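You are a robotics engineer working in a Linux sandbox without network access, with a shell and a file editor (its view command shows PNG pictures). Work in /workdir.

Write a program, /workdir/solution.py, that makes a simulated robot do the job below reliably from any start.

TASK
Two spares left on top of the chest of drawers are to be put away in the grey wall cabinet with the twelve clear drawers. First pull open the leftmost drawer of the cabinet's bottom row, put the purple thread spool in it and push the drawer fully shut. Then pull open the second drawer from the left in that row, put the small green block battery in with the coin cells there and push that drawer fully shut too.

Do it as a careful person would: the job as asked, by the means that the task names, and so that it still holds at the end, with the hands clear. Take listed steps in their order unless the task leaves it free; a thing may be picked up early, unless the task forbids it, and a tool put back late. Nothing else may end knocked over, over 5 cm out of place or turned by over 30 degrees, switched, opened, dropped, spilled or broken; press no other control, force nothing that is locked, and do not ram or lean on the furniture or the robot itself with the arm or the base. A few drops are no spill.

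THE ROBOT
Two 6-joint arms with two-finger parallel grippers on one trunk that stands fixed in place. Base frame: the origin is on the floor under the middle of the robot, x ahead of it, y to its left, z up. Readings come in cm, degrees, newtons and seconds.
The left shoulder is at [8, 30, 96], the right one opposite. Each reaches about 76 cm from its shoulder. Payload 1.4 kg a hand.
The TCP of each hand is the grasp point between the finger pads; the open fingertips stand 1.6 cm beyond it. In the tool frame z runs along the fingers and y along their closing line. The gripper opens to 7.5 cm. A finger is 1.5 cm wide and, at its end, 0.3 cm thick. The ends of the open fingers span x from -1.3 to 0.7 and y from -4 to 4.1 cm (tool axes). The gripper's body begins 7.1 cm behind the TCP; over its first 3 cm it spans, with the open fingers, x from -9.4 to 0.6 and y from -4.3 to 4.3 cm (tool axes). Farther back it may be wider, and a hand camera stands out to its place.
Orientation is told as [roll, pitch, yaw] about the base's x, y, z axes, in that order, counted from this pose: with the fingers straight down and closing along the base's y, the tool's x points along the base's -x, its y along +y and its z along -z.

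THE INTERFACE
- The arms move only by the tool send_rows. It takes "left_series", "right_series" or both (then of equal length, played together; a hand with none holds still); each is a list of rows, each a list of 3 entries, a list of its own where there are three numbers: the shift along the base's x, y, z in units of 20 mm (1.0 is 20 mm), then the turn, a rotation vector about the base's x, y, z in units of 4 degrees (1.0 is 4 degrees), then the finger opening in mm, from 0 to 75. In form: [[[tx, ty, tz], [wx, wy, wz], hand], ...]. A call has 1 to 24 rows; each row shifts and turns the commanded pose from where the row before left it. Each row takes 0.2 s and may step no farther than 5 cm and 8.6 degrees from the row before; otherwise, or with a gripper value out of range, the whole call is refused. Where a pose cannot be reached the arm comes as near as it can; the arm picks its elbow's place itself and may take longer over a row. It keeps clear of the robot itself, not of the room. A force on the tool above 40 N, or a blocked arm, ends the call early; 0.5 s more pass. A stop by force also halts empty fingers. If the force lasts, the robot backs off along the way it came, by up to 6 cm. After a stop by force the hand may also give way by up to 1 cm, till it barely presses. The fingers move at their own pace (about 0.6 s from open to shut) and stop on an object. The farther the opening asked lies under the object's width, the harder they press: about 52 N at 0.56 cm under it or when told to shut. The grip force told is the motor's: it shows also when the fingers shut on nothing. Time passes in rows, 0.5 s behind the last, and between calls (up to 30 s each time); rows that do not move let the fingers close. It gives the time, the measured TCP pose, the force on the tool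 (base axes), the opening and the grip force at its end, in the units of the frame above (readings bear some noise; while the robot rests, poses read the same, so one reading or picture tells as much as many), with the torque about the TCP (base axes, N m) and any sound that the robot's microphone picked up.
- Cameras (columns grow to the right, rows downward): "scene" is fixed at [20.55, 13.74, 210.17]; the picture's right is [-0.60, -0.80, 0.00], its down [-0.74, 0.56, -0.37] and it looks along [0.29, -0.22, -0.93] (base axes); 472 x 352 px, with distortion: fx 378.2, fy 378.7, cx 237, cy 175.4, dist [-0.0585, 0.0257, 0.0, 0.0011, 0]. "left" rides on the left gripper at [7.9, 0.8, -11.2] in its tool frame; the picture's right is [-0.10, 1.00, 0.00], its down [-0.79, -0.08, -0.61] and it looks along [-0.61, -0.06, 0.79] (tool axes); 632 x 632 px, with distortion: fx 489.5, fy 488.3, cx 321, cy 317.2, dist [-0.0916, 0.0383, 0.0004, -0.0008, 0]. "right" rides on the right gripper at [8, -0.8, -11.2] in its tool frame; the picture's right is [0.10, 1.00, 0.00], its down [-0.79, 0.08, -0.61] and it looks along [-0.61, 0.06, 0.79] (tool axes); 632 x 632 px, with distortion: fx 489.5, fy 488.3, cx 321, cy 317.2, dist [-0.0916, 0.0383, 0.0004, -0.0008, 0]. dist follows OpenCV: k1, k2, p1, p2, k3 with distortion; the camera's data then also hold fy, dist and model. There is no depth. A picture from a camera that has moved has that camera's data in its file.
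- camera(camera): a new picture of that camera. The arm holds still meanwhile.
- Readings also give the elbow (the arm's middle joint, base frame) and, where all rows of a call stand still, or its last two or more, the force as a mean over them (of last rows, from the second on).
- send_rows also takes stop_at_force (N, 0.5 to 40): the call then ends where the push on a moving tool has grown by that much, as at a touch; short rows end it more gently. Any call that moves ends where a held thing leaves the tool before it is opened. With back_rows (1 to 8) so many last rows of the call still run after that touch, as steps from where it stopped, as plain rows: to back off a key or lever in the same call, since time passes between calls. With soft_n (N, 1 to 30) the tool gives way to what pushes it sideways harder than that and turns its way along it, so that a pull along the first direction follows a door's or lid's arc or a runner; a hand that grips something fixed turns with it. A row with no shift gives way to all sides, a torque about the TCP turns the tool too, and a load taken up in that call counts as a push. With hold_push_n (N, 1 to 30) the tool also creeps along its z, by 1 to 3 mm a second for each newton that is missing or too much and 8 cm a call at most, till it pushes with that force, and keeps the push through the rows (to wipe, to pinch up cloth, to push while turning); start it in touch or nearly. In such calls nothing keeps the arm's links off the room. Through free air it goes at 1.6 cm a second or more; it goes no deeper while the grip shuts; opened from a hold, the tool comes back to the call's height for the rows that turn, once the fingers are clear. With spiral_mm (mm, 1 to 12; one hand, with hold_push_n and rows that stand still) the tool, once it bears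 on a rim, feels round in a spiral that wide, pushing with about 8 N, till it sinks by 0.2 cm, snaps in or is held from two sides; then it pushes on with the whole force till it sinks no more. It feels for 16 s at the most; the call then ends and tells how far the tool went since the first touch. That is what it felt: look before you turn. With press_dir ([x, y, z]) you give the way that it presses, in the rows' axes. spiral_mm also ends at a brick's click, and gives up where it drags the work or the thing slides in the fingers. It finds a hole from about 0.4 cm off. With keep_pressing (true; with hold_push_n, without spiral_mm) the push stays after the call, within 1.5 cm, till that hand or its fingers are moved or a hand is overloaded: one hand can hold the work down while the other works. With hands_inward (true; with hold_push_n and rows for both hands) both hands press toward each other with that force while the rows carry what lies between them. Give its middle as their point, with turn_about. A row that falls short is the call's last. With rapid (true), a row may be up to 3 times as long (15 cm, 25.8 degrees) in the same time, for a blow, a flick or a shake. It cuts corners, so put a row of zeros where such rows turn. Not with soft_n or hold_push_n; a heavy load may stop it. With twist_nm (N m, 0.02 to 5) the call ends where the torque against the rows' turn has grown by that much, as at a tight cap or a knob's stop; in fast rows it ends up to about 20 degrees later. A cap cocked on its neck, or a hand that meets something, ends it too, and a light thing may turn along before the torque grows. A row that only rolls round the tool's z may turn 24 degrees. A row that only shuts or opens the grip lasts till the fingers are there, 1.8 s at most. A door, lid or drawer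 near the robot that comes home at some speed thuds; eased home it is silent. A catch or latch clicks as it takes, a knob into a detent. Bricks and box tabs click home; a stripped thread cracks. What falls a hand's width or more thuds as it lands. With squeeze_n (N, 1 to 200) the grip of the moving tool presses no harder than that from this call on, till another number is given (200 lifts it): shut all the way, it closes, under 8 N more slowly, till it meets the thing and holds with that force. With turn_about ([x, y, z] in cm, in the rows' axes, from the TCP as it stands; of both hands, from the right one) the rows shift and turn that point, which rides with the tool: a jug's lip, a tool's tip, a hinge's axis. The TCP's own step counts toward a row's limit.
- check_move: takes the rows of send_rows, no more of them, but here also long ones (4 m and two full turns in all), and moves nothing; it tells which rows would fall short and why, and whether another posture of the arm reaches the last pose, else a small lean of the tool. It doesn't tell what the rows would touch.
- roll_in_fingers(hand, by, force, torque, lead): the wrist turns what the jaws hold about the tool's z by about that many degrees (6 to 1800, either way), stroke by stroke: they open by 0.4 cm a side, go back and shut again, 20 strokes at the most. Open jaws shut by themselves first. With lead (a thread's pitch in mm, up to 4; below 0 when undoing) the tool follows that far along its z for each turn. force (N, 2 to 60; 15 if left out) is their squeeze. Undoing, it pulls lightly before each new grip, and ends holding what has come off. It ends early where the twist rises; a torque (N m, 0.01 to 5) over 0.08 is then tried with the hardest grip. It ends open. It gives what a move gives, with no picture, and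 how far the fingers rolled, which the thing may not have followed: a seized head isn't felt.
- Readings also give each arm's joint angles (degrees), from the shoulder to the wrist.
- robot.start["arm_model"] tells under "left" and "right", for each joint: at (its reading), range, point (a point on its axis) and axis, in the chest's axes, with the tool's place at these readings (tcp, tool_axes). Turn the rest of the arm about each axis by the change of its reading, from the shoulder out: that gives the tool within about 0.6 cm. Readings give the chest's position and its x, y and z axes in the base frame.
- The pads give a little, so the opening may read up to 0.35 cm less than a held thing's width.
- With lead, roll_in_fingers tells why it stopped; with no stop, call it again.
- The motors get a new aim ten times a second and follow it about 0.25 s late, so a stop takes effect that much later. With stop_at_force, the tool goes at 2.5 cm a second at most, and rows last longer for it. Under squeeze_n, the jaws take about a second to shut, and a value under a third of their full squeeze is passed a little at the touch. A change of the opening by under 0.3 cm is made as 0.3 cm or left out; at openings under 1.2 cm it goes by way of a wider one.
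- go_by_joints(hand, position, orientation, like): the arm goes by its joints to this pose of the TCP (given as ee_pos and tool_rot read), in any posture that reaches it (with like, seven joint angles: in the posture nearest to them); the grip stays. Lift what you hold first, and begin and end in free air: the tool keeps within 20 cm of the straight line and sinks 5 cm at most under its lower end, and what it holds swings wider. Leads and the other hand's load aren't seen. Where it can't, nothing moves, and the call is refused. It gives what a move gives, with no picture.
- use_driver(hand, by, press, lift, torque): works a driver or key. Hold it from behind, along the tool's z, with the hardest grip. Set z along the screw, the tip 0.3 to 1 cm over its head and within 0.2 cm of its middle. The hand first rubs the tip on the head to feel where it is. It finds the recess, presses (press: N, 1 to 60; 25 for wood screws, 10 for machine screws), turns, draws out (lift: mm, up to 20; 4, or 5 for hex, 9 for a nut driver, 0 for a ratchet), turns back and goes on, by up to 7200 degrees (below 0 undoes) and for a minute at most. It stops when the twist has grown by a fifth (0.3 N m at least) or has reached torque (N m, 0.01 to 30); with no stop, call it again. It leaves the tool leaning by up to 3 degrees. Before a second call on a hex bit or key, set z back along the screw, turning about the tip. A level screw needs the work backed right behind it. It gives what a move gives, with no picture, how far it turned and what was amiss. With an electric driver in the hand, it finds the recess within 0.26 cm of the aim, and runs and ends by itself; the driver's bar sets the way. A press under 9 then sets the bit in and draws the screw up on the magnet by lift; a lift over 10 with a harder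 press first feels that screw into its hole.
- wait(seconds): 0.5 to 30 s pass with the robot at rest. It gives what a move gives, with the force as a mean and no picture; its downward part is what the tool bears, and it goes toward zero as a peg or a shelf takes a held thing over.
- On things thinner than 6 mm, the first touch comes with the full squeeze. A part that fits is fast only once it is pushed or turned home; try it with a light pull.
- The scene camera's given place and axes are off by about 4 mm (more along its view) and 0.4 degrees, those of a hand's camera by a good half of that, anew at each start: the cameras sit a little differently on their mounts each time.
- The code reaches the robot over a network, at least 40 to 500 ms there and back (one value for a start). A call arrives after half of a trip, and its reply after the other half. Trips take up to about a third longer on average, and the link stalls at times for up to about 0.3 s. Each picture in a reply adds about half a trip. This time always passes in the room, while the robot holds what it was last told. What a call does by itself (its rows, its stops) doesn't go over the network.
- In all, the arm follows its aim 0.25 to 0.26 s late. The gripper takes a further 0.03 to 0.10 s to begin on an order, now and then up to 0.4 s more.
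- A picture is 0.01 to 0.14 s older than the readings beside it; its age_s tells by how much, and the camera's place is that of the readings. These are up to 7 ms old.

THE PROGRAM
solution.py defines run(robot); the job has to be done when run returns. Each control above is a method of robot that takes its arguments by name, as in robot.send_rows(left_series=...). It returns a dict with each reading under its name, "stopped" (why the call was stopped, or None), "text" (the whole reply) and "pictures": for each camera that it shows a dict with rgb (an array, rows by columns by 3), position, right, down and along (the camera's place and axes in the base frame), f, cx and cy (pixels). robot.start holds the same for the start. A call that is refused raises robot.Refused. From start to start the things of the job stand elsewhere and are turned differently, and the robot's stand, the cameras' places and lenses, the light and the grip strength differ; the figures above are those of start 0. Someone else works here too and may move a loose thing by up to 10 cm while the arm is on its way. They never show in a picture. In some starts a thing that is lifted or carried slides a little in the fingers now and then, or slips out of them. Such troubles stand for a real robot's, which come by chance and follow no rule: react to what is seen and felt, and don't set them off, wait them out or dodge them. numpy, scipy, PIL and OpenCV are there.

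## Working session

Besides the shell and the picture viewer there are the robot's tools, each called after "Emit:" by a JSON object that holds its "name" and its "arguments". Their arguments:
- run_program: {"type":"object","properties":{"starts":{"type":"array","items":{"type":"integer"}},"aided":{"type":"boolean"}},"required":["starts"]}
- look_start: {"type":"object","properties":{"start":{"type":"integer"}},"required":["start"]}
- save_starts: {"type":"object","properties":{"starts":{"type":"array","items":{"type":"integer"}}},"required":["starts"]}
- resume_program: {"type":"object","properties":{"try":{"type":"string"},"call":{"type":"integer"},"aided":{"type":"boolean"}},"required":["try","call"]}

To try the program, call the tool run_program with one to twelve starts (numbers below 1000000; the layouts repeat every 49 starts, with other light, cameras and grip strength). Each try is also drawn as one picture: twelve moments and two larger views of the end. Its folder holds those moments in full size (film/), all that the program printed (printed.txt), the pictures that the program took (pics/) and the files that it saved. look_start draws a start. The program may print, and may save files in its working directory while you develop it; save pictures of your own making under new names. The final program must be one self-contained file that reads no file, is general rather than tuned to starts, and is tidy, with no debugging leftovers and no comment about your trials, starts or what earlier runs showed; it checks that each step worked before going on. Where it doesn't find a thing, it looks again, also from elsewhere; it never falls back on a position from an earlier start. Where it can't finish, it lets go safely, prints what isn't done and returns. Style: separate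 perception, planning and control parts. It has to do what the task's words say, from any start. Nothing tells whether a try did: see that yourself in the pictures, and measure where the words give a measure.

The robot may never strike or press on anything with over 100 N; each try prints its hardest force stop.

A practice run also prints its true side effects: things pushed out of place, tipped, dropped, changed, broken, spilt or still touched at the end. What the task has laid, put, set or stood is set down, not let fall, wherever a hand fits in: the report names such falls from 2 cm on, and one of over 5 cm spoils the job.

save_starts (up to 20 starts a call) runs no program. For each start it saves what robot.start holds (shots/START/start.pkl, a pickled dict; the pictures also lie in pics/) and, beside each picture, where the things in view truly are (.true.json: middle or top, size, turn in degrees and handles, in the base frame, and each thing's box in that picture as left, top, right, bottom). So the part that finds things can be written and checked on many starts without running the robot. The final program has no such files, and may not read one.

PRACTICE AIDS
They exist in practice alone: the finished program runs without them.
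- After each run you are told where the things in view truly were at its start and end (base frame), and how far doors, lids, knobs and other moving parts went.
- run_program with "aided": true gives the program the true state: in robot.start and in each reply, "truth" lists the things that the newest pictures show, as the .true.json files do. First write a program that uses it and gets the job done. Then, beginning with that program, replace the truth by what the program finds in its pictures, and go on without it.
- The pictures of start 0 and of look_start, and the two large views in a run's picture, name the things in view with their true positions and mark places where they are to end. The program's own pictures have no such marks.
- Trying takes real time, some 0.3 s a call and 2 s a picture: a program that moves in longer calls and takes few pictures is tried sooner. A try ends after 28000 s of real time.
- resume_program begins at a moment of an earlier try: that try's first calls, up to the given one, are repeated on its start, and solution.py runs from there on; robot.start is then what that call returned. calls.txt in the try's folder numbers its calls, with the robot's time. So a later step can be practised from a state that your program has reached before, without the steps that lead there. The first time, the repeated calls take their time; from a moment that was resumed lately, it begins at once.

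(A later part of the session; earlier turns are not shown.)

View /workdir/dev/z.png

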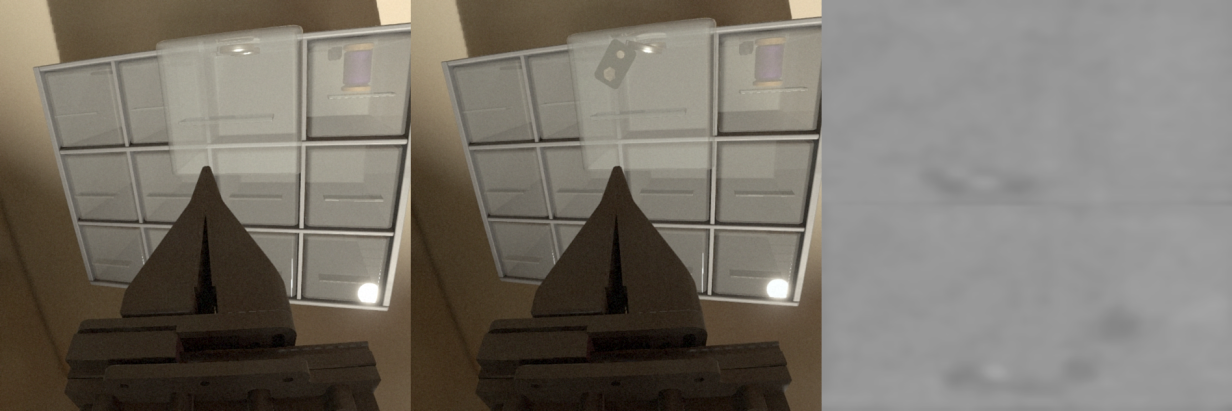

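```bash
cd /workdir; ls; wc -l src/*; cat build.sh; cat src/a_geometry*
```

```text
__pycache__
build.sh
dev
old
pics
runs
shots
solution.py
src
start0
  184 src/a_geometry.py
  276 src/b_cabinet.py
  257 src/c_items.py
  336 src/d_planning.py
  210 src/e_control.py
  414 src/f_task.py
 1677 total
#!/bin/sh
# build.sh [dev]
cd /workdir; cat src/a_geometry.py src/b_cabinet.py src/c_items.py src/d_planning.py src/e_control.py src/f_task.py > solution.py
[ "$1" = dev ] && cat dev/tail.py >> solution.py
python -c "import solution"
from collections import Counter, namedtuple

import cv2
import numpy as np
from scipy import ndimage
from scipy.spatial.transform import Rotation


# ======================================================================================
# Geometry: poses (4 x 4, cm), cameras and the arms' kinematics
# ======================================================================================

FINGERS_DOWN = np.diag([-1.0, 1.0, -1.0])
UP = np.array([0.0, 0.0, 1.0])


def pose(position=(0, 0, 0), rotation=None):
    T = np.eye(4)
    T[:3, 3] = position
    if rotation is not None:
        T[:3, :3] = rotation
    return T


def inverse(T):
    return pose(-T[:3, :3].T @ T[:3, 3], T[:3, :3].T)


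def apply(T, points):
    return np.asarray(points, float) @ T[:3, :3].T + T[:3, 3]


def shifted(T, shift):
    return pose(T[:3, 3] + shift, T[:3, :3])


def turn(vector):
    """The rotation matrix of a rotation vector in degrees."""
    return cv2.Rodrigues(np.radians(np.asarray(vector, float)))[0]


def turn_of(R):
    return Rotation.from_matrix(R).as_rotvec(degrees=True)


def unit(v):
    return np.asarray(v, float) / np.linalg.norm(v)


def wrap(angle, period=360.0):
    return (angle + period / 2) % period - period / 2


def aim(dip, heading=0.0, roll=0.0):
    """Tool axes with the fingers `dip` degrees under the level, rolled about themselves."""
    return turn([0, 0, heading]) @ turn([0, dip - 90, 0]) @ FINGERS_DOWN @ turn([0, 0, roll])


def between(A, B, share):
    R = turn(share * turn_of(B[:3, :3] @ A[:3, :3].T)) @ A[:3, :3]
    return pose(A[:3, 3] + share * (B[:3, 3] - A[:3, 3]), R)


def apart(A, B):
    """The distance (cm) and the angle (degrees) between two poses."""
    return (np.linalg.norm(B[:3, 3] - A[:3, 3]),
            np.linalg.norm(turn_of(B[:3, :3] @ A[:3, :3].T)))


def line_of_poses(A, B, step, step_turn):
    distance, angle = apart(A, B)
    n = int(max(1, np.ceil(distance / step), np.ceil(angle / step_turn)))
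    return [between(A, B, (i + 1) / n) for i in range(n)]


class View:
    """A picture with its lens and the pose of its camera."""

    def __init__(self, picture):
        self.rgb = np.ascontiguousarray(picture["rgb"], np.uint8)
        self.focal = np.array([picture["f"], picture.get("fy", picture["f"])], float)
        self.centre = np.array([picture["cx"], picture["cy"]], float)
        self.dist = np.array(picture.get("dist", np.zeros(5)), float)
        axes = np.column_stack([picture["right"], picture["down"], picture["along"]])
        self.told = pose(picture["position"], Rotation.from_matrix(axes).as_matrix())
        self.pose = self.told
        self.free = np.ones(self.rgb.shape[:2], bool)
        self.soft = cv2.GaussianBlur(self.rgb.astype(np.float32), (0, 0), 0.7)
        self.log_grey = np.log(self.soft.mean(axis=2) + 6.0)

    def project(self, points, camera=None):
        """Pixels of points; those behind or far beside the lens land outside the picture."""
        local = apply(inverse(self.pose if camera is None else camera), points)
        depth = np.maximum(local[..., 2], 1e-3)
        x, y = np.clip(local[..., 0] / depth, -2, 2), np.clip(local[..., 1] / depth, -2, 2)
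        k1, k2, p1, p2, k3 = self.dist
        r2 = np.minimum(x * x + y * y, 1.5)
        radial = 1 + r2 * (k1 + r2 * (k2 + r2 * k3))
        u = x * radial + 2 * p1 * x * y + p2 * (r2 + 2 * x * x)
        v = y * radial + p1 * (r2 + 2 * y * y) + 2 * p2 * x * y
        return np.stack([u, v], -1) * self.focal + self.centre

    def rays(self, pixels):
        pixels = np.asarray(pixels, float)
        plain = ((pixels - self.centre) / self.focal).reshape(-1, 1, 2)
        xy = cv2.undistortPoints(plain, np.eye(3), self.dist)[:, 0]
        rays = np.column_stack([xy, np.ones(len(xy))]) @ self.pose[:3, :3].T
        rays /= np.linalg.norm(rays, axis=1, keepdims=True)
        return rays.reshape(pixels.shape[:-1] + (3,))

    def on_level(self, pixels, height):
        rays = self.rays(pixels)
        return self.pose[:3, 3] + rays * ((height - self.pose[2, 3]) / rays[..., 2:])

    def sample(self, image, pixels):
        return ndimage.map_coordinates(image, [pixels[..., 1], pixels[..., 0]], order=1,
                                       mode="nearest")

    def shows(self, pixels):
        """Which pixels lie in the picture and are not behind the gripper."""
        rows, columns = self.free.shape
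        u, v = np.rint(pixels[..., 0]).astype(int), np.rint(pixels[..., 1]).astype(int)
        inside = (u >= 1) & (u < columns - 1) & (v >= 1) & (v < rows - 1)
        return inside & self.free[np.clip(v, 0, rows - 1), np.clip(u, 0, columns - 1)]


class Kinematics:
    """One arm: a turntable, three pitch joints, a wrist yaw and a roll."""

    MOVING = [0, 1, 3, 4, 5, 6]

    def __init__(self, model, chest):
        pick = lambda key: np.array(model[key], float)[self.MOVING]
        self.at, self.range = pick("at"), pick("range")
        self.points = apply(chest, pick("point"))
        self.axes = np.array([unit(a) for a in pick("axis")]) @ chest[:3, :3].T
        tool_axes = Rotation.from_matrix(np.array(model["tool_axes"]).T).as_matrix()
        self.tool = chest @ pose(model["tcp"], tool_axes)
        self.side = -np.sign(self.axes[0, 2])
        tool, points, _ = self.forward([0, 0, 90, 0, 90, 0])
        self.foot = points[0, :2]
        self.shoulder = np.array([points[1, 0] - points[0, 0], points[1, 2]])
        upper, fore = points[2] - points[1], points[3] - points[2]
        self.upper, self.fore = np.linalg.norm(upper), np.linalg.norm(fore)
        self.crook = np.degrees(np.arctan2(fore[2], fore[0]))
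        self.neck = points[4, 0] - points[3, 0]
        self.wrist = apply(inverse(tool), [points[4, 0], points[3, 1], points[3, 2]])

    def forward(self, angles):
        """The tool's pose, with a point on each joint's axis and these axes."""
        T, points, axes = np.eye(4), [], []
        for point, axis, angle in zip(self.points, self.axes, np.asarray(angles) - self.at):
            points.append(apply(T, point))
            axes.append(T[:3, :3] @ axis)
            R = turn(axis * angle)
            T = T @ pose(point - R @ point, R)
        return T @ self.tool, np.array(points), np.array(axes)

    def bearing(self, point):
        return np.degrees(np.arctan2(point[1] - self.foot[1], point[0] - self.foot[0]))

    def solve(self, T, spare=0.5, margin=3.0):
        """Joint angles for a tool pose, or None if it lacks `spare` cm or `margin` degrees."""
        wrist = apply(T, self.wrist)
        out = np.append(unit(wrist[:2] - self.foot), 0.0)
        across = np.cross(UP, out)
        z = T[:3, 2]
        neck = unit([z @ out, z[2]])
        reach = np.array([(wrist[:2] - self.foot) @ out[:2], wrist[2]])
        reach = reach - self.neck * neck - self.shoulder
        span = np.linalg.norm(reach)
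        if not 8.0 < span < self.upper + self.fore - spare:
            return None
        lean = np.arccos((self.upper ** 2 + span ** 2 - self.fore ** 2) / (2 * self.upper * span))
        bend = np.arccos((span ** 2 - self.upper ** 2 - self.fore ** 2) / (2 * self.upper * self.fore))
        shoulder = np.degrees(np.arctan2(*reach) - lean)
        elbow = np.degrees(bend) + self.crook
        pitch = wrap(np.degrees(np.arctan2(*neck)) - shoulder - elbow)
        under = neck[1] * out - neck[0] * UP
        roll = np.degrees(np.arctan2(-T[:3, 1] @ under, T[:3, 0] @ under))
        angles = np.array([-self.side * np.degrees(np.arctan2(out[1], out[0])), shoulder, elbow, pitch,
                           90 + self.side * np.degrees(np.arcsin(z @ across)), -self.side * roll])
        inside = (angles > self.range[:, 0] + margin) & (angles < self.range[:, 1] - margin)
        return angles if inside.all() else None
```

```bash
cd /workdir; cat src/b_cabinet*
```

```text
# ======================================================================================
# Perception: fitting a model's edges to a picture
# ======================================================================================

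def nudged(T, change):
    """A pose turned about its origin by change[:3] degrees and shifted by change[3:] cm."""
    return pose(T[:3, 3] + change[3:], turn(change[:3]) @ T[:3, :3])


def change_between(A, B):
    return np.concatenate([turn_of(B[:3, :3] @ A[:3, :3].T), B[:3, 3] - A[:3, 3]])


def saturate(value, half):
    return value ** 2 / (value ** 2 + half ** 2)


def ramp(value, low, high):
    return np.clip((value - low) / (high - low), 0, 1)


def strongest_peaks(offsets, strengths, size, count=6):
    filled = np.nan_to_num(strengths)
    peaks = np.where(filled == ndimage.maximum_filter1d(filled, size, axis=1), filled, 0)
    order = np.argsort(-peaks, axis=1)[:, :count]
    return offsets[order], np.take_along_axis(peaks, order, 1)


def fit_to_peaks(places, worth, J, starts, away, slack, widths):
    """Finds pose changes under which each model point (a row of J) meets one of its peaks.

    The window in which peaks count narrows through `widths`. `away` is the present pose's
    distance from the expected one and `slack` what is allowed of it. For each of the `starts`
    this gives the change, the points' offsets under it and their support."""
    prior = np.diag(1 / np.asarray(slack, float) ** 2)
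    support = lambda guess, width: worth * np.exp(-0.5 * ((places - guess[..., None]) / width) ** 2)
    guess = starts
    for width in widths:
        votes = support(guess, width)
        chosen = places[np.arange(len(places)), votes.argmax(-1)]
        weights = votes.max(-1) / width ** 2
        normal = np.einsum("sn,ni,nj->sij", weights, J, J) + prior
        change = np.linalg.solve(normal, ((weights * chosen) @ J - prior @ away)[..., None])[..., 0]
        guess = change @ J.T
    return change, guess, support(guess, 1.7 * widths[-1]).max(-1)


class Edges:
    """Colour profiles across the outline of a model that has the pose T.

    offsets: how far out the samples lie (cm); step: the change of colour at each; inner and
    outer: the colours on its two sides; deep: the colour farther in; J: how the outline moves
    out with the pose."""

    def __init__(self, view, points, directions, T, reach):
        pixels = view.project(apply(T, points))
        along = view.project(apply(T, points + 0.05 * directions)) - pixels
        along /= np.linalg.norm(along, axis=1, keepdims=True) + 1e-9
        out = along[:, ::-1] * [1, -1]
        out *= np.where(np.sum(out * (pixels - pixels.mean(0)), axis=1, keepdims=True) < 0, -1, 1)
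        self.scale = view.focal[0] / max(apply(inverse(view.pose), T[:3, 3])[2], 5.0)
        n, depth = int(np.ceil(2 * reach * self.scale)) + 8, int(0.5 * self.scale) + 1
        steps = np.arange(-n - 2 * depth, n + 1) / 2
        line = pixels[:, None] + steps[None, :, None] * out[:, None]
        grid = line[:, :, None] + np.linspace(-0.12, 0.12, 4)[:, None] * self.scale * along[:, None, None]
        colour = np.stack([view.sample(view.soft[..., c], grid).mean(2) for c in range(3)], -1)
        self.deep = ndimage.uniform_filter1d(colour, depth, axis=1)[:, depth + 6:-depth - 10]
        colour, steps, line = colour[:, 2 * depth:], steps[2 * depth:], line[:, 2 * depth:]
        before, after = colour[:, 6:-10], colour[:, 10:-6]
        self.step = np.linalg.norm(before - after, axis=2) / (np.linalg.norm(before + after, axis=2) / 2 + 25)
        smooth = ndimage.uniform_filter1d(colour, 5, axis=1)
        self.inner, self.outer = smooth[:, 2:-14], smooth[:, 14:-2]
        self.offsets, self.shown = steps[8:-8] / self.scale, view.shows(line[:, 8:-8])
        self.in_view = view.shows(pixels) & view.shows(pixels - 4 * out)
        moves = [view.project(apply(nudged(T, 0.01 * e), points)) - pixels for e in np.eye(6)]
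        self.J = np.sum(np.array(moves) * out, axis=2).T / (0.01 * self.scale)


# ======================================================================================
# Perception: the robot's own fingers, which tell how a hand's camera sits on its mount
# Points are in the tool's frame, with y counted outward from the finger's inner face.
# ======================================================================================

FINGER_EDGES = np.array([[[0.8, 0.16, 1.3], [0.8, 0.64, -1.38], [0.8, 1.9, -4.4]],
                         [[0.2, -0.1, 1.55], [-1.29, -0.12, 0.04], [-4.08, 0.08, -3.0]]])
FINGER_HULL = np.array([[0.9, 0, 1.5], [0.9, 0.3, 1.5], [-0.4, 0, 1.6], [0.9, 0.9, -1.3], [-5.0, 0, -4.5],
                        [1.2, 0, -7.0], [1.2, 3.0, -6.0], [1.2, 3.0, -7.5], [-5.0, 0, -7.5]])
RAIL_HULL = np.array([[0.7, -9, -6.1], [0.7, 9, -6.1], [0.7, 9, -11], [0.7, -9, -11]])


def gripper_mask(view, tool, gap):
    """Which pixels of a hand's picture the gripper leaves free."""
    hidden = np.zeros(view.free.shape, np.uint8)
    finger = FINGER_HULL + [0, gap / 2, 0]
    for part in (finger, finger * [1, -1, 1], RAIL_HULL):
        pixels = view.project(apply(tool, part)).astype(np.float32)
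        cv2.fillConvexPoly(hidden, np.rint(cv2.convexHull(pixels)).astype(np.int32), 1)
    return cv2.dilate(hidden, np.ones((9, 9), np.uint8)) == 0


def finger_outline(gap):
    points, directions = [], []
    for side in ([1, 1, 1], [1, -1, 1]):
        for edge in (FINGER_EDGES + [0, gap / 2, 0]) * side:
            for a, b in zip(edge, edge[1:]):
                points += [a + share * (b - a) for share in np.linspace(0.12, 0.88, 8)]
                directions += [unit(b - a)] * 8
    return np.array(points), np.array(directions)


def mount_error(views):
    """Where the tool truly is in its supposed frame, from one hand's pictures; None if unclear."""
    T, slack = np.eye(4), [0.25] * 3 + [0.25] * 3
    for reach in (0.8, 0.3, 0.15):
        edges = [Edges(view, *finger_outline(view.gap), view.tool @ T, reach) for view in views]
        size = min(len(each.offsets) for each in edges)
        trim = lambda values: values[..., (values.shape[-1] - size) // 2:][..., :size]
        strength = np.mean([saturate(trim(each.step), 0.07) for each in edges], axis=0)
        places, worth = strongest_peaks(trim(edges[0].offsets), strength, 7)
        J = edges[0].J @ np.kron(np.eye(2), views[0].tool[:3, :3])
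        starts = np.array([[0, y, z] for y in (-1, 0, 1) for z in (-1, 0, 1)]) * reach / 2.5 @ J[:, 3:].T
        change, _, votes = fit_to_peaks(places, worth, J, starts, change_between(np.eye(4), T), slack,
                                        np.geomspace(reach / 4, 0.025, 8))
        best = votes.sum(1).argmax()
        T = nudged(T, change[best])
    return T if np.mean(votes[best] > 0.2) > 0.5 else None


# ======================================================================================
# Perception: the cabinet
# Its frame: the origin lies on the front, where the bottom left cell's lower left bars
# cross; x points into the cabinet, y to the left, z up.
# ======================================================================================

COLUMNS, ROWS = 4, 3
CELL_WIDTH, CELL_HEIGHT = 9.7, 9.73
BAR, OUTER_BAR = 0.45, 0.8


def bar_pieces():
    """Short pieces of the front's bars: middles, directions along and across, and widths."""
    pieces = []
    thick = (OUTER_BAR - BAR) / 2
    shares = (0.2, 0.5, 0.8)
    for j in range(COLUMNS + 1):
        edge = (j == 0) - (j == COLUMNS)
        for z in (CELL_HEIGHT * (k + s) for k in range(ROWS) for s in shares):
            pieces.append([0, edge * thick - CELL_WIDTH * j, z, 0, 0, 1, 0, 1, 0, OUTER_BAR if edge else BAR])
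    for k in range(ROWS + 1):
        edge = k == ROWS
        for y in (-CELL_WIDTH * (j + s) for j in range(COLUMNS) for s in shares):
            pieces.append([0, y, edge * thick + CELL_HEIGHT * k, 0, 1, 0, 0, 0, 1, OUTER_BAR if edge else BAR])
    pieces = np.array(pieces)
    return pieces[:, :3], pieces[:, 3:6], pieces[:, 6:9], pieces[:, 9]


BAR_MIDDLES, BAR_ALONG, BAR_ACROSS, BAR_WIDTHS = bar_pieces()
PROFILE_STEP = 0.04


def across_profiles(view, camera, middles, along, across, offsets, length):
    """Brightness across short straight pieces, as logarithms; NaN where it can't be seen."""
    spread = np.linspace(-length / 2, length / 2, 7)
    points = (middles[:, None, None] + offsets[None, :, None, None] * across[:, None, None]
              + spread[None, None, :, None] * along[:, None, None])
    pixels = view.project(points, camera)
    profiles = view.sample(view.log_grey, pixels).mean(axis=2)
    return np.where(view.shows(pixels).all(axis=2), profiles, np.nan)


def bar_strengths(view, camera, reach):
    """How much each piece's surroundings look like a bright bar, at offsets across it."""
    pad = int(0.7 / PROFILE_STEP)
    n = int(reach / PROFILE_STEP)
    offsets = np.arange(-n - pad, n + pad + 1) * PROFILE_STEP
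    profiles = across_profiles(view, camera, BAR_MIDDLES, BAR_ALONG, BAR_ACROSS, offsets, 2.2)
    light = np.exp(profiles)
    slope = np.zeros_like(light)
    slope[:, 2:-2] = (light[:, 4:] - light[:, :-4]) / (light[:, 4:] + light[:, :-4]) * 2
    index = np.arange(pad, pad + 2 * n + 1)
    half = np.rint(BAR_WIDTHS / 2 / PROFILE_STEP).astype(int)[:, None]
    rise = np.take_along_axis(slope, index - half, 1)
    fall = -np.take_along_axis(slope, index + half, 1)
    y, z = BAR_MIDDLES[:, 1], BAR_MIDDLES[:, 2]
    rise = np.where(((y < -COLUMNS * CELL_WIDTH) | (z == 0))[:, None], np.abs(rise), rise)
    fall = np.where(((y > 0) | (z > ROWS * CELL_HEIGHT))[:, None], np.abs(fall), fall)
    return offsets[index], np.sqrt(np.maximum(rise, 0) * np.maximum(fall, 0))


def bar_sensitivity(camera):
    """How far each piece seems to move across itself for each unit of `nudged`."""
    def seeming(change):
        moved = nudged(camera, change)
        rays = (BAR_MIDDLES - moved[:3, 3]) @ moved[:3, :3] @ camera[:3, :3].T
        hits = camera[:3, 3] - rays * (camera[0, 3] / rays[:, :1])
        return np.sum((hits - BAR_MIDDLES) * BAR_ACROSS, axis=1)
    return np.column_stack([seeming(0.01 * e) / 0.01 for e in np.eye(6)])


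def match_bars(view, camera, expected, slack, reach, seeds, window):
    """One linearised fit of the bars: the camera, its score, the pieces found and those in view."""
    offsets, strengths = bar_strengths(view, camera, reach)
    places, peaks = strongest_peaks(offsets, strengths, 9)
    away = change_between(expected, camera)
    starts = np.array([BAR_ACROSS @ [0, y, z] for y in seeds for z in seeds])
    change, guess, votes = fit_to_peaks(places, saturate(peaks, 0.12), bar_sensitivity(camera), starts,
                                        away, slack, np.geomspace(window, 0.07, 10))
    index = np.clip(np.rint((guess - offsets[0]) / PROFILE_STEP).astype(int), 0, len(offsets) - 1)
    in_view = np.isfinite(strengths[np.arange(len(places)), index])
    scores = (votes - 0.25 * in_view).sum(1) - 0.25 * np.sum(((change + away) / slack) ** 2, axis=1)
    best = scores.argmax()
    return nudged(camera, change[best]), scores[best], votes[best] > 0.3, in_view[best]


class CabinetFit:
    """Where a picture's camera stands in the cabinet's frame, found from the front's bars."""

    def __init__(self, view, expected, slack_turn, slack_shift, reach):
        slack = np.array([slack_turn] * 3 + [slack_shift] * 3)
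        seeds = np.linspace(-1, 1, 2 * int(reach / 1.5) + 1) * (reach - 1.0) * (reach >= 1.5)
        camera = match_bars(view, expected, expected, slack, reach + 1.0, seeds, 0.7)[0]
        for near, window in ((1.2, 0.3), (0.5, 0.12), (0.4, 0.1)):
            camera, score, agree, in_view = match_bars(view, camera, expected, slack, near, [0.0], window)
        self.camera, self.score = camera, score
        self.count, self.share = agree.sum(), agree.sum() / max(in_view.sum(), 1)
        J = bar_sensitivity(camera)[agree]
        self.spread = np.linalg.inv(J.T @ J / 0.06 ** 2 + np.diag(1 / slack ** 2))
        upright = agree & (BAR_ACROSS[:, 1] == 1)
        self.lines = (len(set(BAR_MIDDLES[upright, 1])), len(set(BAR_MIDDLES[agree & ~upright, 2])))

    def sound(self):
        return self.count >= 9 and self.share >= 0.5 and min(self.lines) >= 2


def find_cabinet(view):
    """Searches the wall ahead for the cabinet. Gives the best fit, or None if it isn't sound.
    The cells look alike, so the best fit also has to beat those that are a cell off."""
    best_of = lambda cameras: max((CabinetFit(view, camera, 3, 3, 4) for camera in cameras), key=lambda fit: fit.score)
    best = best_of(shifted(view.pose, [-x, -y, -z]) for x in (58, 66) for y in range(-8, 27, 6) for z in (107, 113, 119))
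    best = best_of(shifted(best.camera, [0, j * CELL_WIDTH, k * CELL_HEIGHT]) for j in (0, -1, 1) for k in (0, -1, 1))
    return best if best.sound() and best.count >= 40 else None


class Calibration:
    """The cabinet's pose and the offsets of the arms' joints, refined by each picture of it."""

    JOINTS = {"left": slice(4, 10), "right": slice(10, 16)}
    MODEL_ERROR = np.diag([0.35] * 3 + [0.15] * 3) ** 2

    def __init__(self):
        self.state = np.array([0.0] * 4 + [0, -0.4, 1.0, 0, 0, 0] * 2)
        self.spread = np.diag([3.0, 3, 3, 1] + [0.8, 0.8, 1.0, 1.5, 2, 3] * 2) ** 2
        self.known = False

    @property
    def cabinet(self):
        return pose(self.state[:3], turn([0, 0, self.state[3]]))

    def offsets(self, name):
        return self.state[self.JOINTS[name]]

    def begin(self, position):
        self.state[:3], self.known = position, True

    def update(self, name, kinematics, view, fit):
        tool, points, axes = kinematics.forward(view.angles + self.offsets(name))
        camera = tool @ view.mount
        effect = lambda axis, point: np.append(axis, np.radians(np.cross(axis, camera[:3, 3] - point)))
        H = np.zeros((6, 16))
        H[3:, :3], H[:, 3] = -np.eye(3), -effect(UP, self.state[:3])
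        H[:, self.JOINTS[name]] = np.column_stack(list(map(effect, axes, points)))
        gain = self.spread @ H.T @ np.linalg.inv(H @ self.spread @ H.T + fit.spread + self.MODEL_ERROR)
        self.state = self.state + gain @ change_between(camera, self.cabinet @ fit.camera)
        self.spread = (np.eye(16) - gain @ H) @ self.spread
```

```bash
cd /workdir; cat src/c_items*
```

```text
# ======================================================================================
# Perception: the two spares
# A spare's frame lies in the middle of its body, with z along its length.
# ======================================================================================

TOP_HEIGHT = 86.0


def hues(rgb):
    """How much greener than red, and how much bluer than green, colours are."""
    logs = np.log(np.asarray(rgb, np.float32) + 5.0)
    return logs[..., 1] - logs[..., 0], logs[..., 2] - logs[..., 1]


def lying(heading, roll=0.0):
    return turn([0, 0, heading]) @ turn([0, 90, 0]) @ turn([0, 0, roll])


class Spool:
    name = "thread spool"
    half = np.array([1.4, 1.4, 2.15])
    thread, chamfer, flange = (1.25, 1.38), (1.05, 1.53), (1.4, 1.82)  # circles: radius, height
    round = True
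    levels = (0.12, 0.3)
    like_surroundings = 0.0
    greenness = -1

    @staticmethod
    def tint(rgb):
        green, blue = hues(rgb)
        return np.minimum(blue, 0.1 - 1.5 * green)

    @staticmethod
    def postures():
        return [np.eye(3)] + [lying(heading) for heading in range(0, 180, 30)]

    def outline(self, eye):
        """Points and directions of the purple part's outline as seen from `eye`."""
        facing, distance = np.arctan2(eye[1], eye[0]), max(np.hypot(*eye[:2]), 1.5)
        radius, length = self.thread
        hidden = abs(eye[2]) / distance * np.sqrt(self.flange[0] ** 2 - radius ** 2)
        span = np.linspace(0.1 - length, np.clip(self.flange[1] - hidden, 0, length) - 0.1, 12)
        points, directions = [], []
        for sign in (-1, 1):
            angle = facing + sign * np.arccos(radius / distance)
            for z in span * np.copysign(1, eye[2]):
                points.append([radius * np.cos(angle), radius * np.sin(angle), z])
                directions.append(UP)
            slope = lambda circle: (circle[1] - sign * eye[2]) / (distance - circle[0])
            end = min(max(self.thread, self.chamfer, key=slope), self.flange, key=slope)
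            for angle in facing + np.arcsin(np.linspace(-0.9, 0.9, 10) / end[0]):
                points.append([end[0] * np.cos(angle), end[0] * np.sin(angle), sign * end[1]])
                directions.append([-np.sin(angle), np.cos(angle), 0])
        return np.array(points), np.array(directions), np.zeros(len(points))


class Battery:
    name = "block battery"
    half = np.array([1.3, 0.875, 2.25])
    edge_radius = 0.15
    round = False
    levels = (0.05, 0.15, 0.3, 0.45)
    like_surroundings = 0.35
    greenness = 1

    @staticmethod
    def tint(rgb):
        green, blue = hues(rgb)
        return np.minimum(green + 0.05, -2 * blue)

    @staticmethod
    def postures():
        return ([turn([0, 0, yaw]) for yaw in range(0, 180, 30)]
                + [lying(heading, roll) for heading in range(0, 180, 30) for roll in (0, 90)])

    def outline(self, eye):
        """Points and directions of the body's edges as seen from `eye`, and how much each counts
        without the colour: a face that is seen at a glancing angle mirrors the room."""
        core = self.half - self.edge_radius
        points, directions, plain = [], [], []
        for axis in range(3):
            a, b = (axis + 1) % 3, (axis + 2) % 3
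            for sign_a, sign_b in ((-1, -1), (-1, 1), (1, -1), (1, 1)):
                corner, direction = np.zeros(3), np.eye(3)[axis]
                corner[[a, b]] = core[[a, b]] * [sign_a, sign_b]
                facing = unit(eye - corner)[[a, b]] * [sign_a, sign_b]
                corner[[a, b]] += self.edge_radius * unit(np.abs(facing[::-1]) + 1e-6) * [sign_a, sign_b]
                density = 3 if facing.min() > 0.35 else 6 * ramp(facing.max(), 0.05, 0.4)
                count = int(density * self.half[axis])
                for share in (np.arange(count) + 0.5) / max(count, 1):
                    points.append(corner + 0.9 * (2 * share - 1) * core[axis] * direction)
                    directions.append(direction)
                    plain.append(0.7 if facing.min() > 0.35 or facing.max() < 0.45 else 0.0)
        return np.array(points), np.array(directions), np.array(plain)


def outline_peaks(view, shape, T, reach):
    """The edges of the spare's colour near its outline, with their offsets (cm) and worth."""
    points, directions, plain = shape.outline(apply(inverse(T), view.pose[:3, 3]))
    edges = Edges(view, points, directions, T, reach)
    inside, outside = np.maximum(shape.tint(edges.inner), shape.tint(edges.deep)), shape.tint(edges.outer)
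    distinct = np.maximum(ramp(inside - outside, 0.03, 0.25), shape.like_surroundings)
    weights = np.maximum(ramp(inside, -0.02, 0.15) * distinct, plain[:, None]) * edges.shown
    index, steps = strongest_peaks(np.arange(len(edges.offsets)), edges.step, 5, 8)
    places, weights = edges.offsets[index], np.take_along_axis(weights, index, 1)
    close = np.abs(places[:, :, None] - places[:, None]) < 0.25
    rival = np.max((steps * weights)[:, None] * close, axis=2)
    return edges, places, saturate(steps, 0.07) * weights * ramp(steps * weights / (rival + 1e-6), 0.1, 0.6)


class SpareFit:
    """A spare's pose in one picture, from a guess and the slack (degrees, cm) that it has."""

    def __init__(self, view, shape, guess, slack, reach=0.9):
        T = guess
        for near in (reach, reach / 2, 0.25, 0.2):
            edges, places, worth = outline_peaks(view, shape, T, near)
            J, in_view, fine = edges.J, edges.in_view, max(0.035, 0.8 / edges.scale)
            starts = np.zeros((1, len(J)))
            if near == reach:
                across = [0.5 * reach * (a * view.pose[:3, 0] + b * view.pose[:3, 1])
                          for a in (-1, 0, 1) for b in (-1, 0, 1)]
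                starts = np.array(across) @ J[:, 3:].T
            change, _, votes = fit_to_peaks(places, worth, J, starts, change_between(guess, T), slack,
                                            np.geomspace(max(near / 2.5, fine), fine, 6))
            best = votes.sum(1).argmax()
            T = nudged(T, np.clip(change[best], -25, 25))
        self.pose = T
        self.seen = in_view.mean()
        self.score = votes[best][in_view].sum() / max(in_view.sum(), 0.6 * len(in_view))


def half_extent(shape, R, direction):
    """How far a spare with these axes reaches from its middle along a direction."""
    local = np.abs(direction @ R)
    return shape.half[2] * local[2] + shape.half[0] * np.hypot(*local[:2]) if shape.round else shape.half @ local


def coloured_patches(view, shape, height):
    """The middles and hulls (pixels) of patches that have the spare's colour and, at this
    height, about its size."""
    tint = shape.tint(cv2.GaussianBlur(view.soft, (0, 0), 1.2))
    patches = []
    for level in shape.levels:
        mask = cv2.morphologyEx(((tint > level) & view.free).astype(np.uint8), cv2.MORPH_OPEN, np.ones((3, 3)))
        for contour in cv2.findContours(mask, cv2.RETR_EXTERNAL, cv2.CHAIN_APPROX_NONE)[0]:
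            hull = cv2.convexHull(contour).astype(np.float32)
            middle = (hull.min(axis=(0, 1)) + hull.max(axis=(0, 1))) / 2
            if view.rays(middle)[2] > -0.05:
                continue
            scale = view.focal[0] / apply(inverse(view.pose), view.on_level(middle, height))[2]
            known = any(np.linalg.norm(middle - other) < 0.5 * scale for other, _ in patches)
            if 1.5 < cv2.contourArea(hull) / scale ** 2 < 28 and not known:
                patches.append((middle, hull))
    return patches


def overlap(view, shape, T, hull):
    """The share that a patch and the spare's outline have in common."""
    points = shape.outline(apply(inverse(T), view.pose[:3, 3]))[0]
    outline = cv2.convexHull(view.project(apply(T, points)).astype(np.float32))
    common = cv2.intersectConvexConvex(outline, hull)[0]
    return common / (cv2.contourArea(outline) + cv2.contourArea(hull) - common)


def find_spares(view, shape, allowed):
    """Fits of a spare that stands or lies on the top, each with its merit."""
    for middle, hull in coloured_patches(view, shape, TOP_HEIGHT + 2):
        for R in shape.postures() if allowed(view.on_level(middle, TOP_HEIGHT + 2)) else []:
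            guess = pose(view.on_level(middle, TOP_HEIGHT + half_extent(shape, R, UP)), R)
            fit = SpareFit(view, shape, guess, [1, 1, 25, 3, 3, 0.5])
            floating = (fit.pose - guess)[2, 3]
            yield fit.score * fit.seen + overlap(view, shape, fit.pose, hull) - 0.05 * floating ** 2, fit.pose


def find_spare(views, shape, allowed):
    """The spare's pose from the picture that shows it best, or None."""
    finds = [find for view in views for find in find_spares(view, shape, allowed)]
    merit, T = max(finds, key=lambda find: find[0], default=(0.0, None))
    return T if merit > 1.15 else None


def front_greenness(view, drawer):
    """How much greener than usual each square millimetre of a drawer's clear front looks."""
    y, z = np.meshgrid(np.arange(-4.0, 4.0, 0.1), np.arange(1.0, 6.0, 0.1))
    pixels = view.project(apply(drawer, np.stack([np.zeros_like(y), y, z], -1)))
    green = view.sample(hues(cv2.GaussianBlur(view.soft, (0, 0), 2.5))[0], pixels)
    return green - np.median(green)


def has_arrived(shape, before, after):
    """Whether the spare's colours have appeared behind a drawer's front."""
    gain = shape.greenness * after - ndimage.maximum_filter(shape.greenness * before, 7)
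    return np.sum(gain > 0.03) > 60


# ======================================================================================
# Perception: the things that stand near the spares and have to be left alone
# ======================================================================================

def ring(radius, height):
    angles = np.radians(np.arange(0, 360, 45))
    return np.column_stack([radius * np.cos(angles), radius * np.sin(angles), np.full(8, height)])


class BatteryBox:
    hull = np.array([[x, y, z] for x in (-7.0, 7.0) for y in (-5.5, 5.5) for z in (0.0, 8.0)])
    yaws = (0, 45, 90, 135)
    half, radius = np.array([7.0, 5.5, 4.0]), 0.0

    @staticmethod
    def likeness(rgb):
        green, blue = hues(rgb)
        return ramp(green, -0.15, 0.08) * ramp(-blue, 0.08, 0.25)


class SprayBottle:
    hull = np.vstack([ring(3.3, 0.0), ring(3.3, 8.0), ring(1.2, 15.0)])
    yaws = (0,)
    half, radius = np.array([0.0, 0.0, 9.5]), 4.5

    @staticmethod
    def likeness(rgb):
        green, blue = hues(rgb)
        return ramp(-green, 0.1, 0.3) * ramp(-blue, 0.5, 0.8)


def find_bystander(views, kind, middle):
    """The pose of the foot, near `middle`, at which a thing's outline best covers its colour."""
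    shrink = 4
    maps = []
    for view in views:
        area = (shrink * np.linalg.norm(view.pose[:3, 3] - middle) / view.focal[0]) ** 2
        worth = (2 * kind.likeness(view.soft) - 1) * ramp(view.soft.max(axis=2), 8, 30) * view.free
        maps.append(area * cv2.resize(worth, None, fx=1 / shrink, fy=1 / shrink, interpolation=cv2.INTER_AREA))
    placed = lambda guess: pose(middle + [guess[0], guess[1], 0], turn([0, 0, guess[2]]))

    def cover(guess):
        total, corners = 0.0, apply(placed(guess), kind.hull)
        for view, worth in zip(views, maps):
            pixels = (view.project(corners) + 0.5) / shrink - 0.5
            inside = np.zeros(worth.shape, np.uint8)
            cv2.fillConvexPoly(inside, cv2.convexHull(np.rint(16 * pixels).astype(np.int32)), 1, shift=4)
            total += worth[inside > 0].sum()
        return total

    def climb(guess):
        for step in (2.0, 2.0, 1.0, 1.0, 1.0, 0.5, 0.5, 0.25):
            moves = [(x, y, yaw) for x in (0, -1, 1) for y in (0, -1, 1) for yaw in (0, -6, 6)[:len(kind.yaws)]]
            guess = max((guess + step * np.array(move) for move in moves), key=cover)
        return guess

    x, y, _ = max(((x, y, 90) for x in range(-16, 17, 4) for y in range(-36, 37, 4)), key=cover)
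    best = max((climb(np.array([x, y, yaw], float)) for yaw in kind.yaws), key=cover)
    return placed(best) if cover(best) > 30 else None
```

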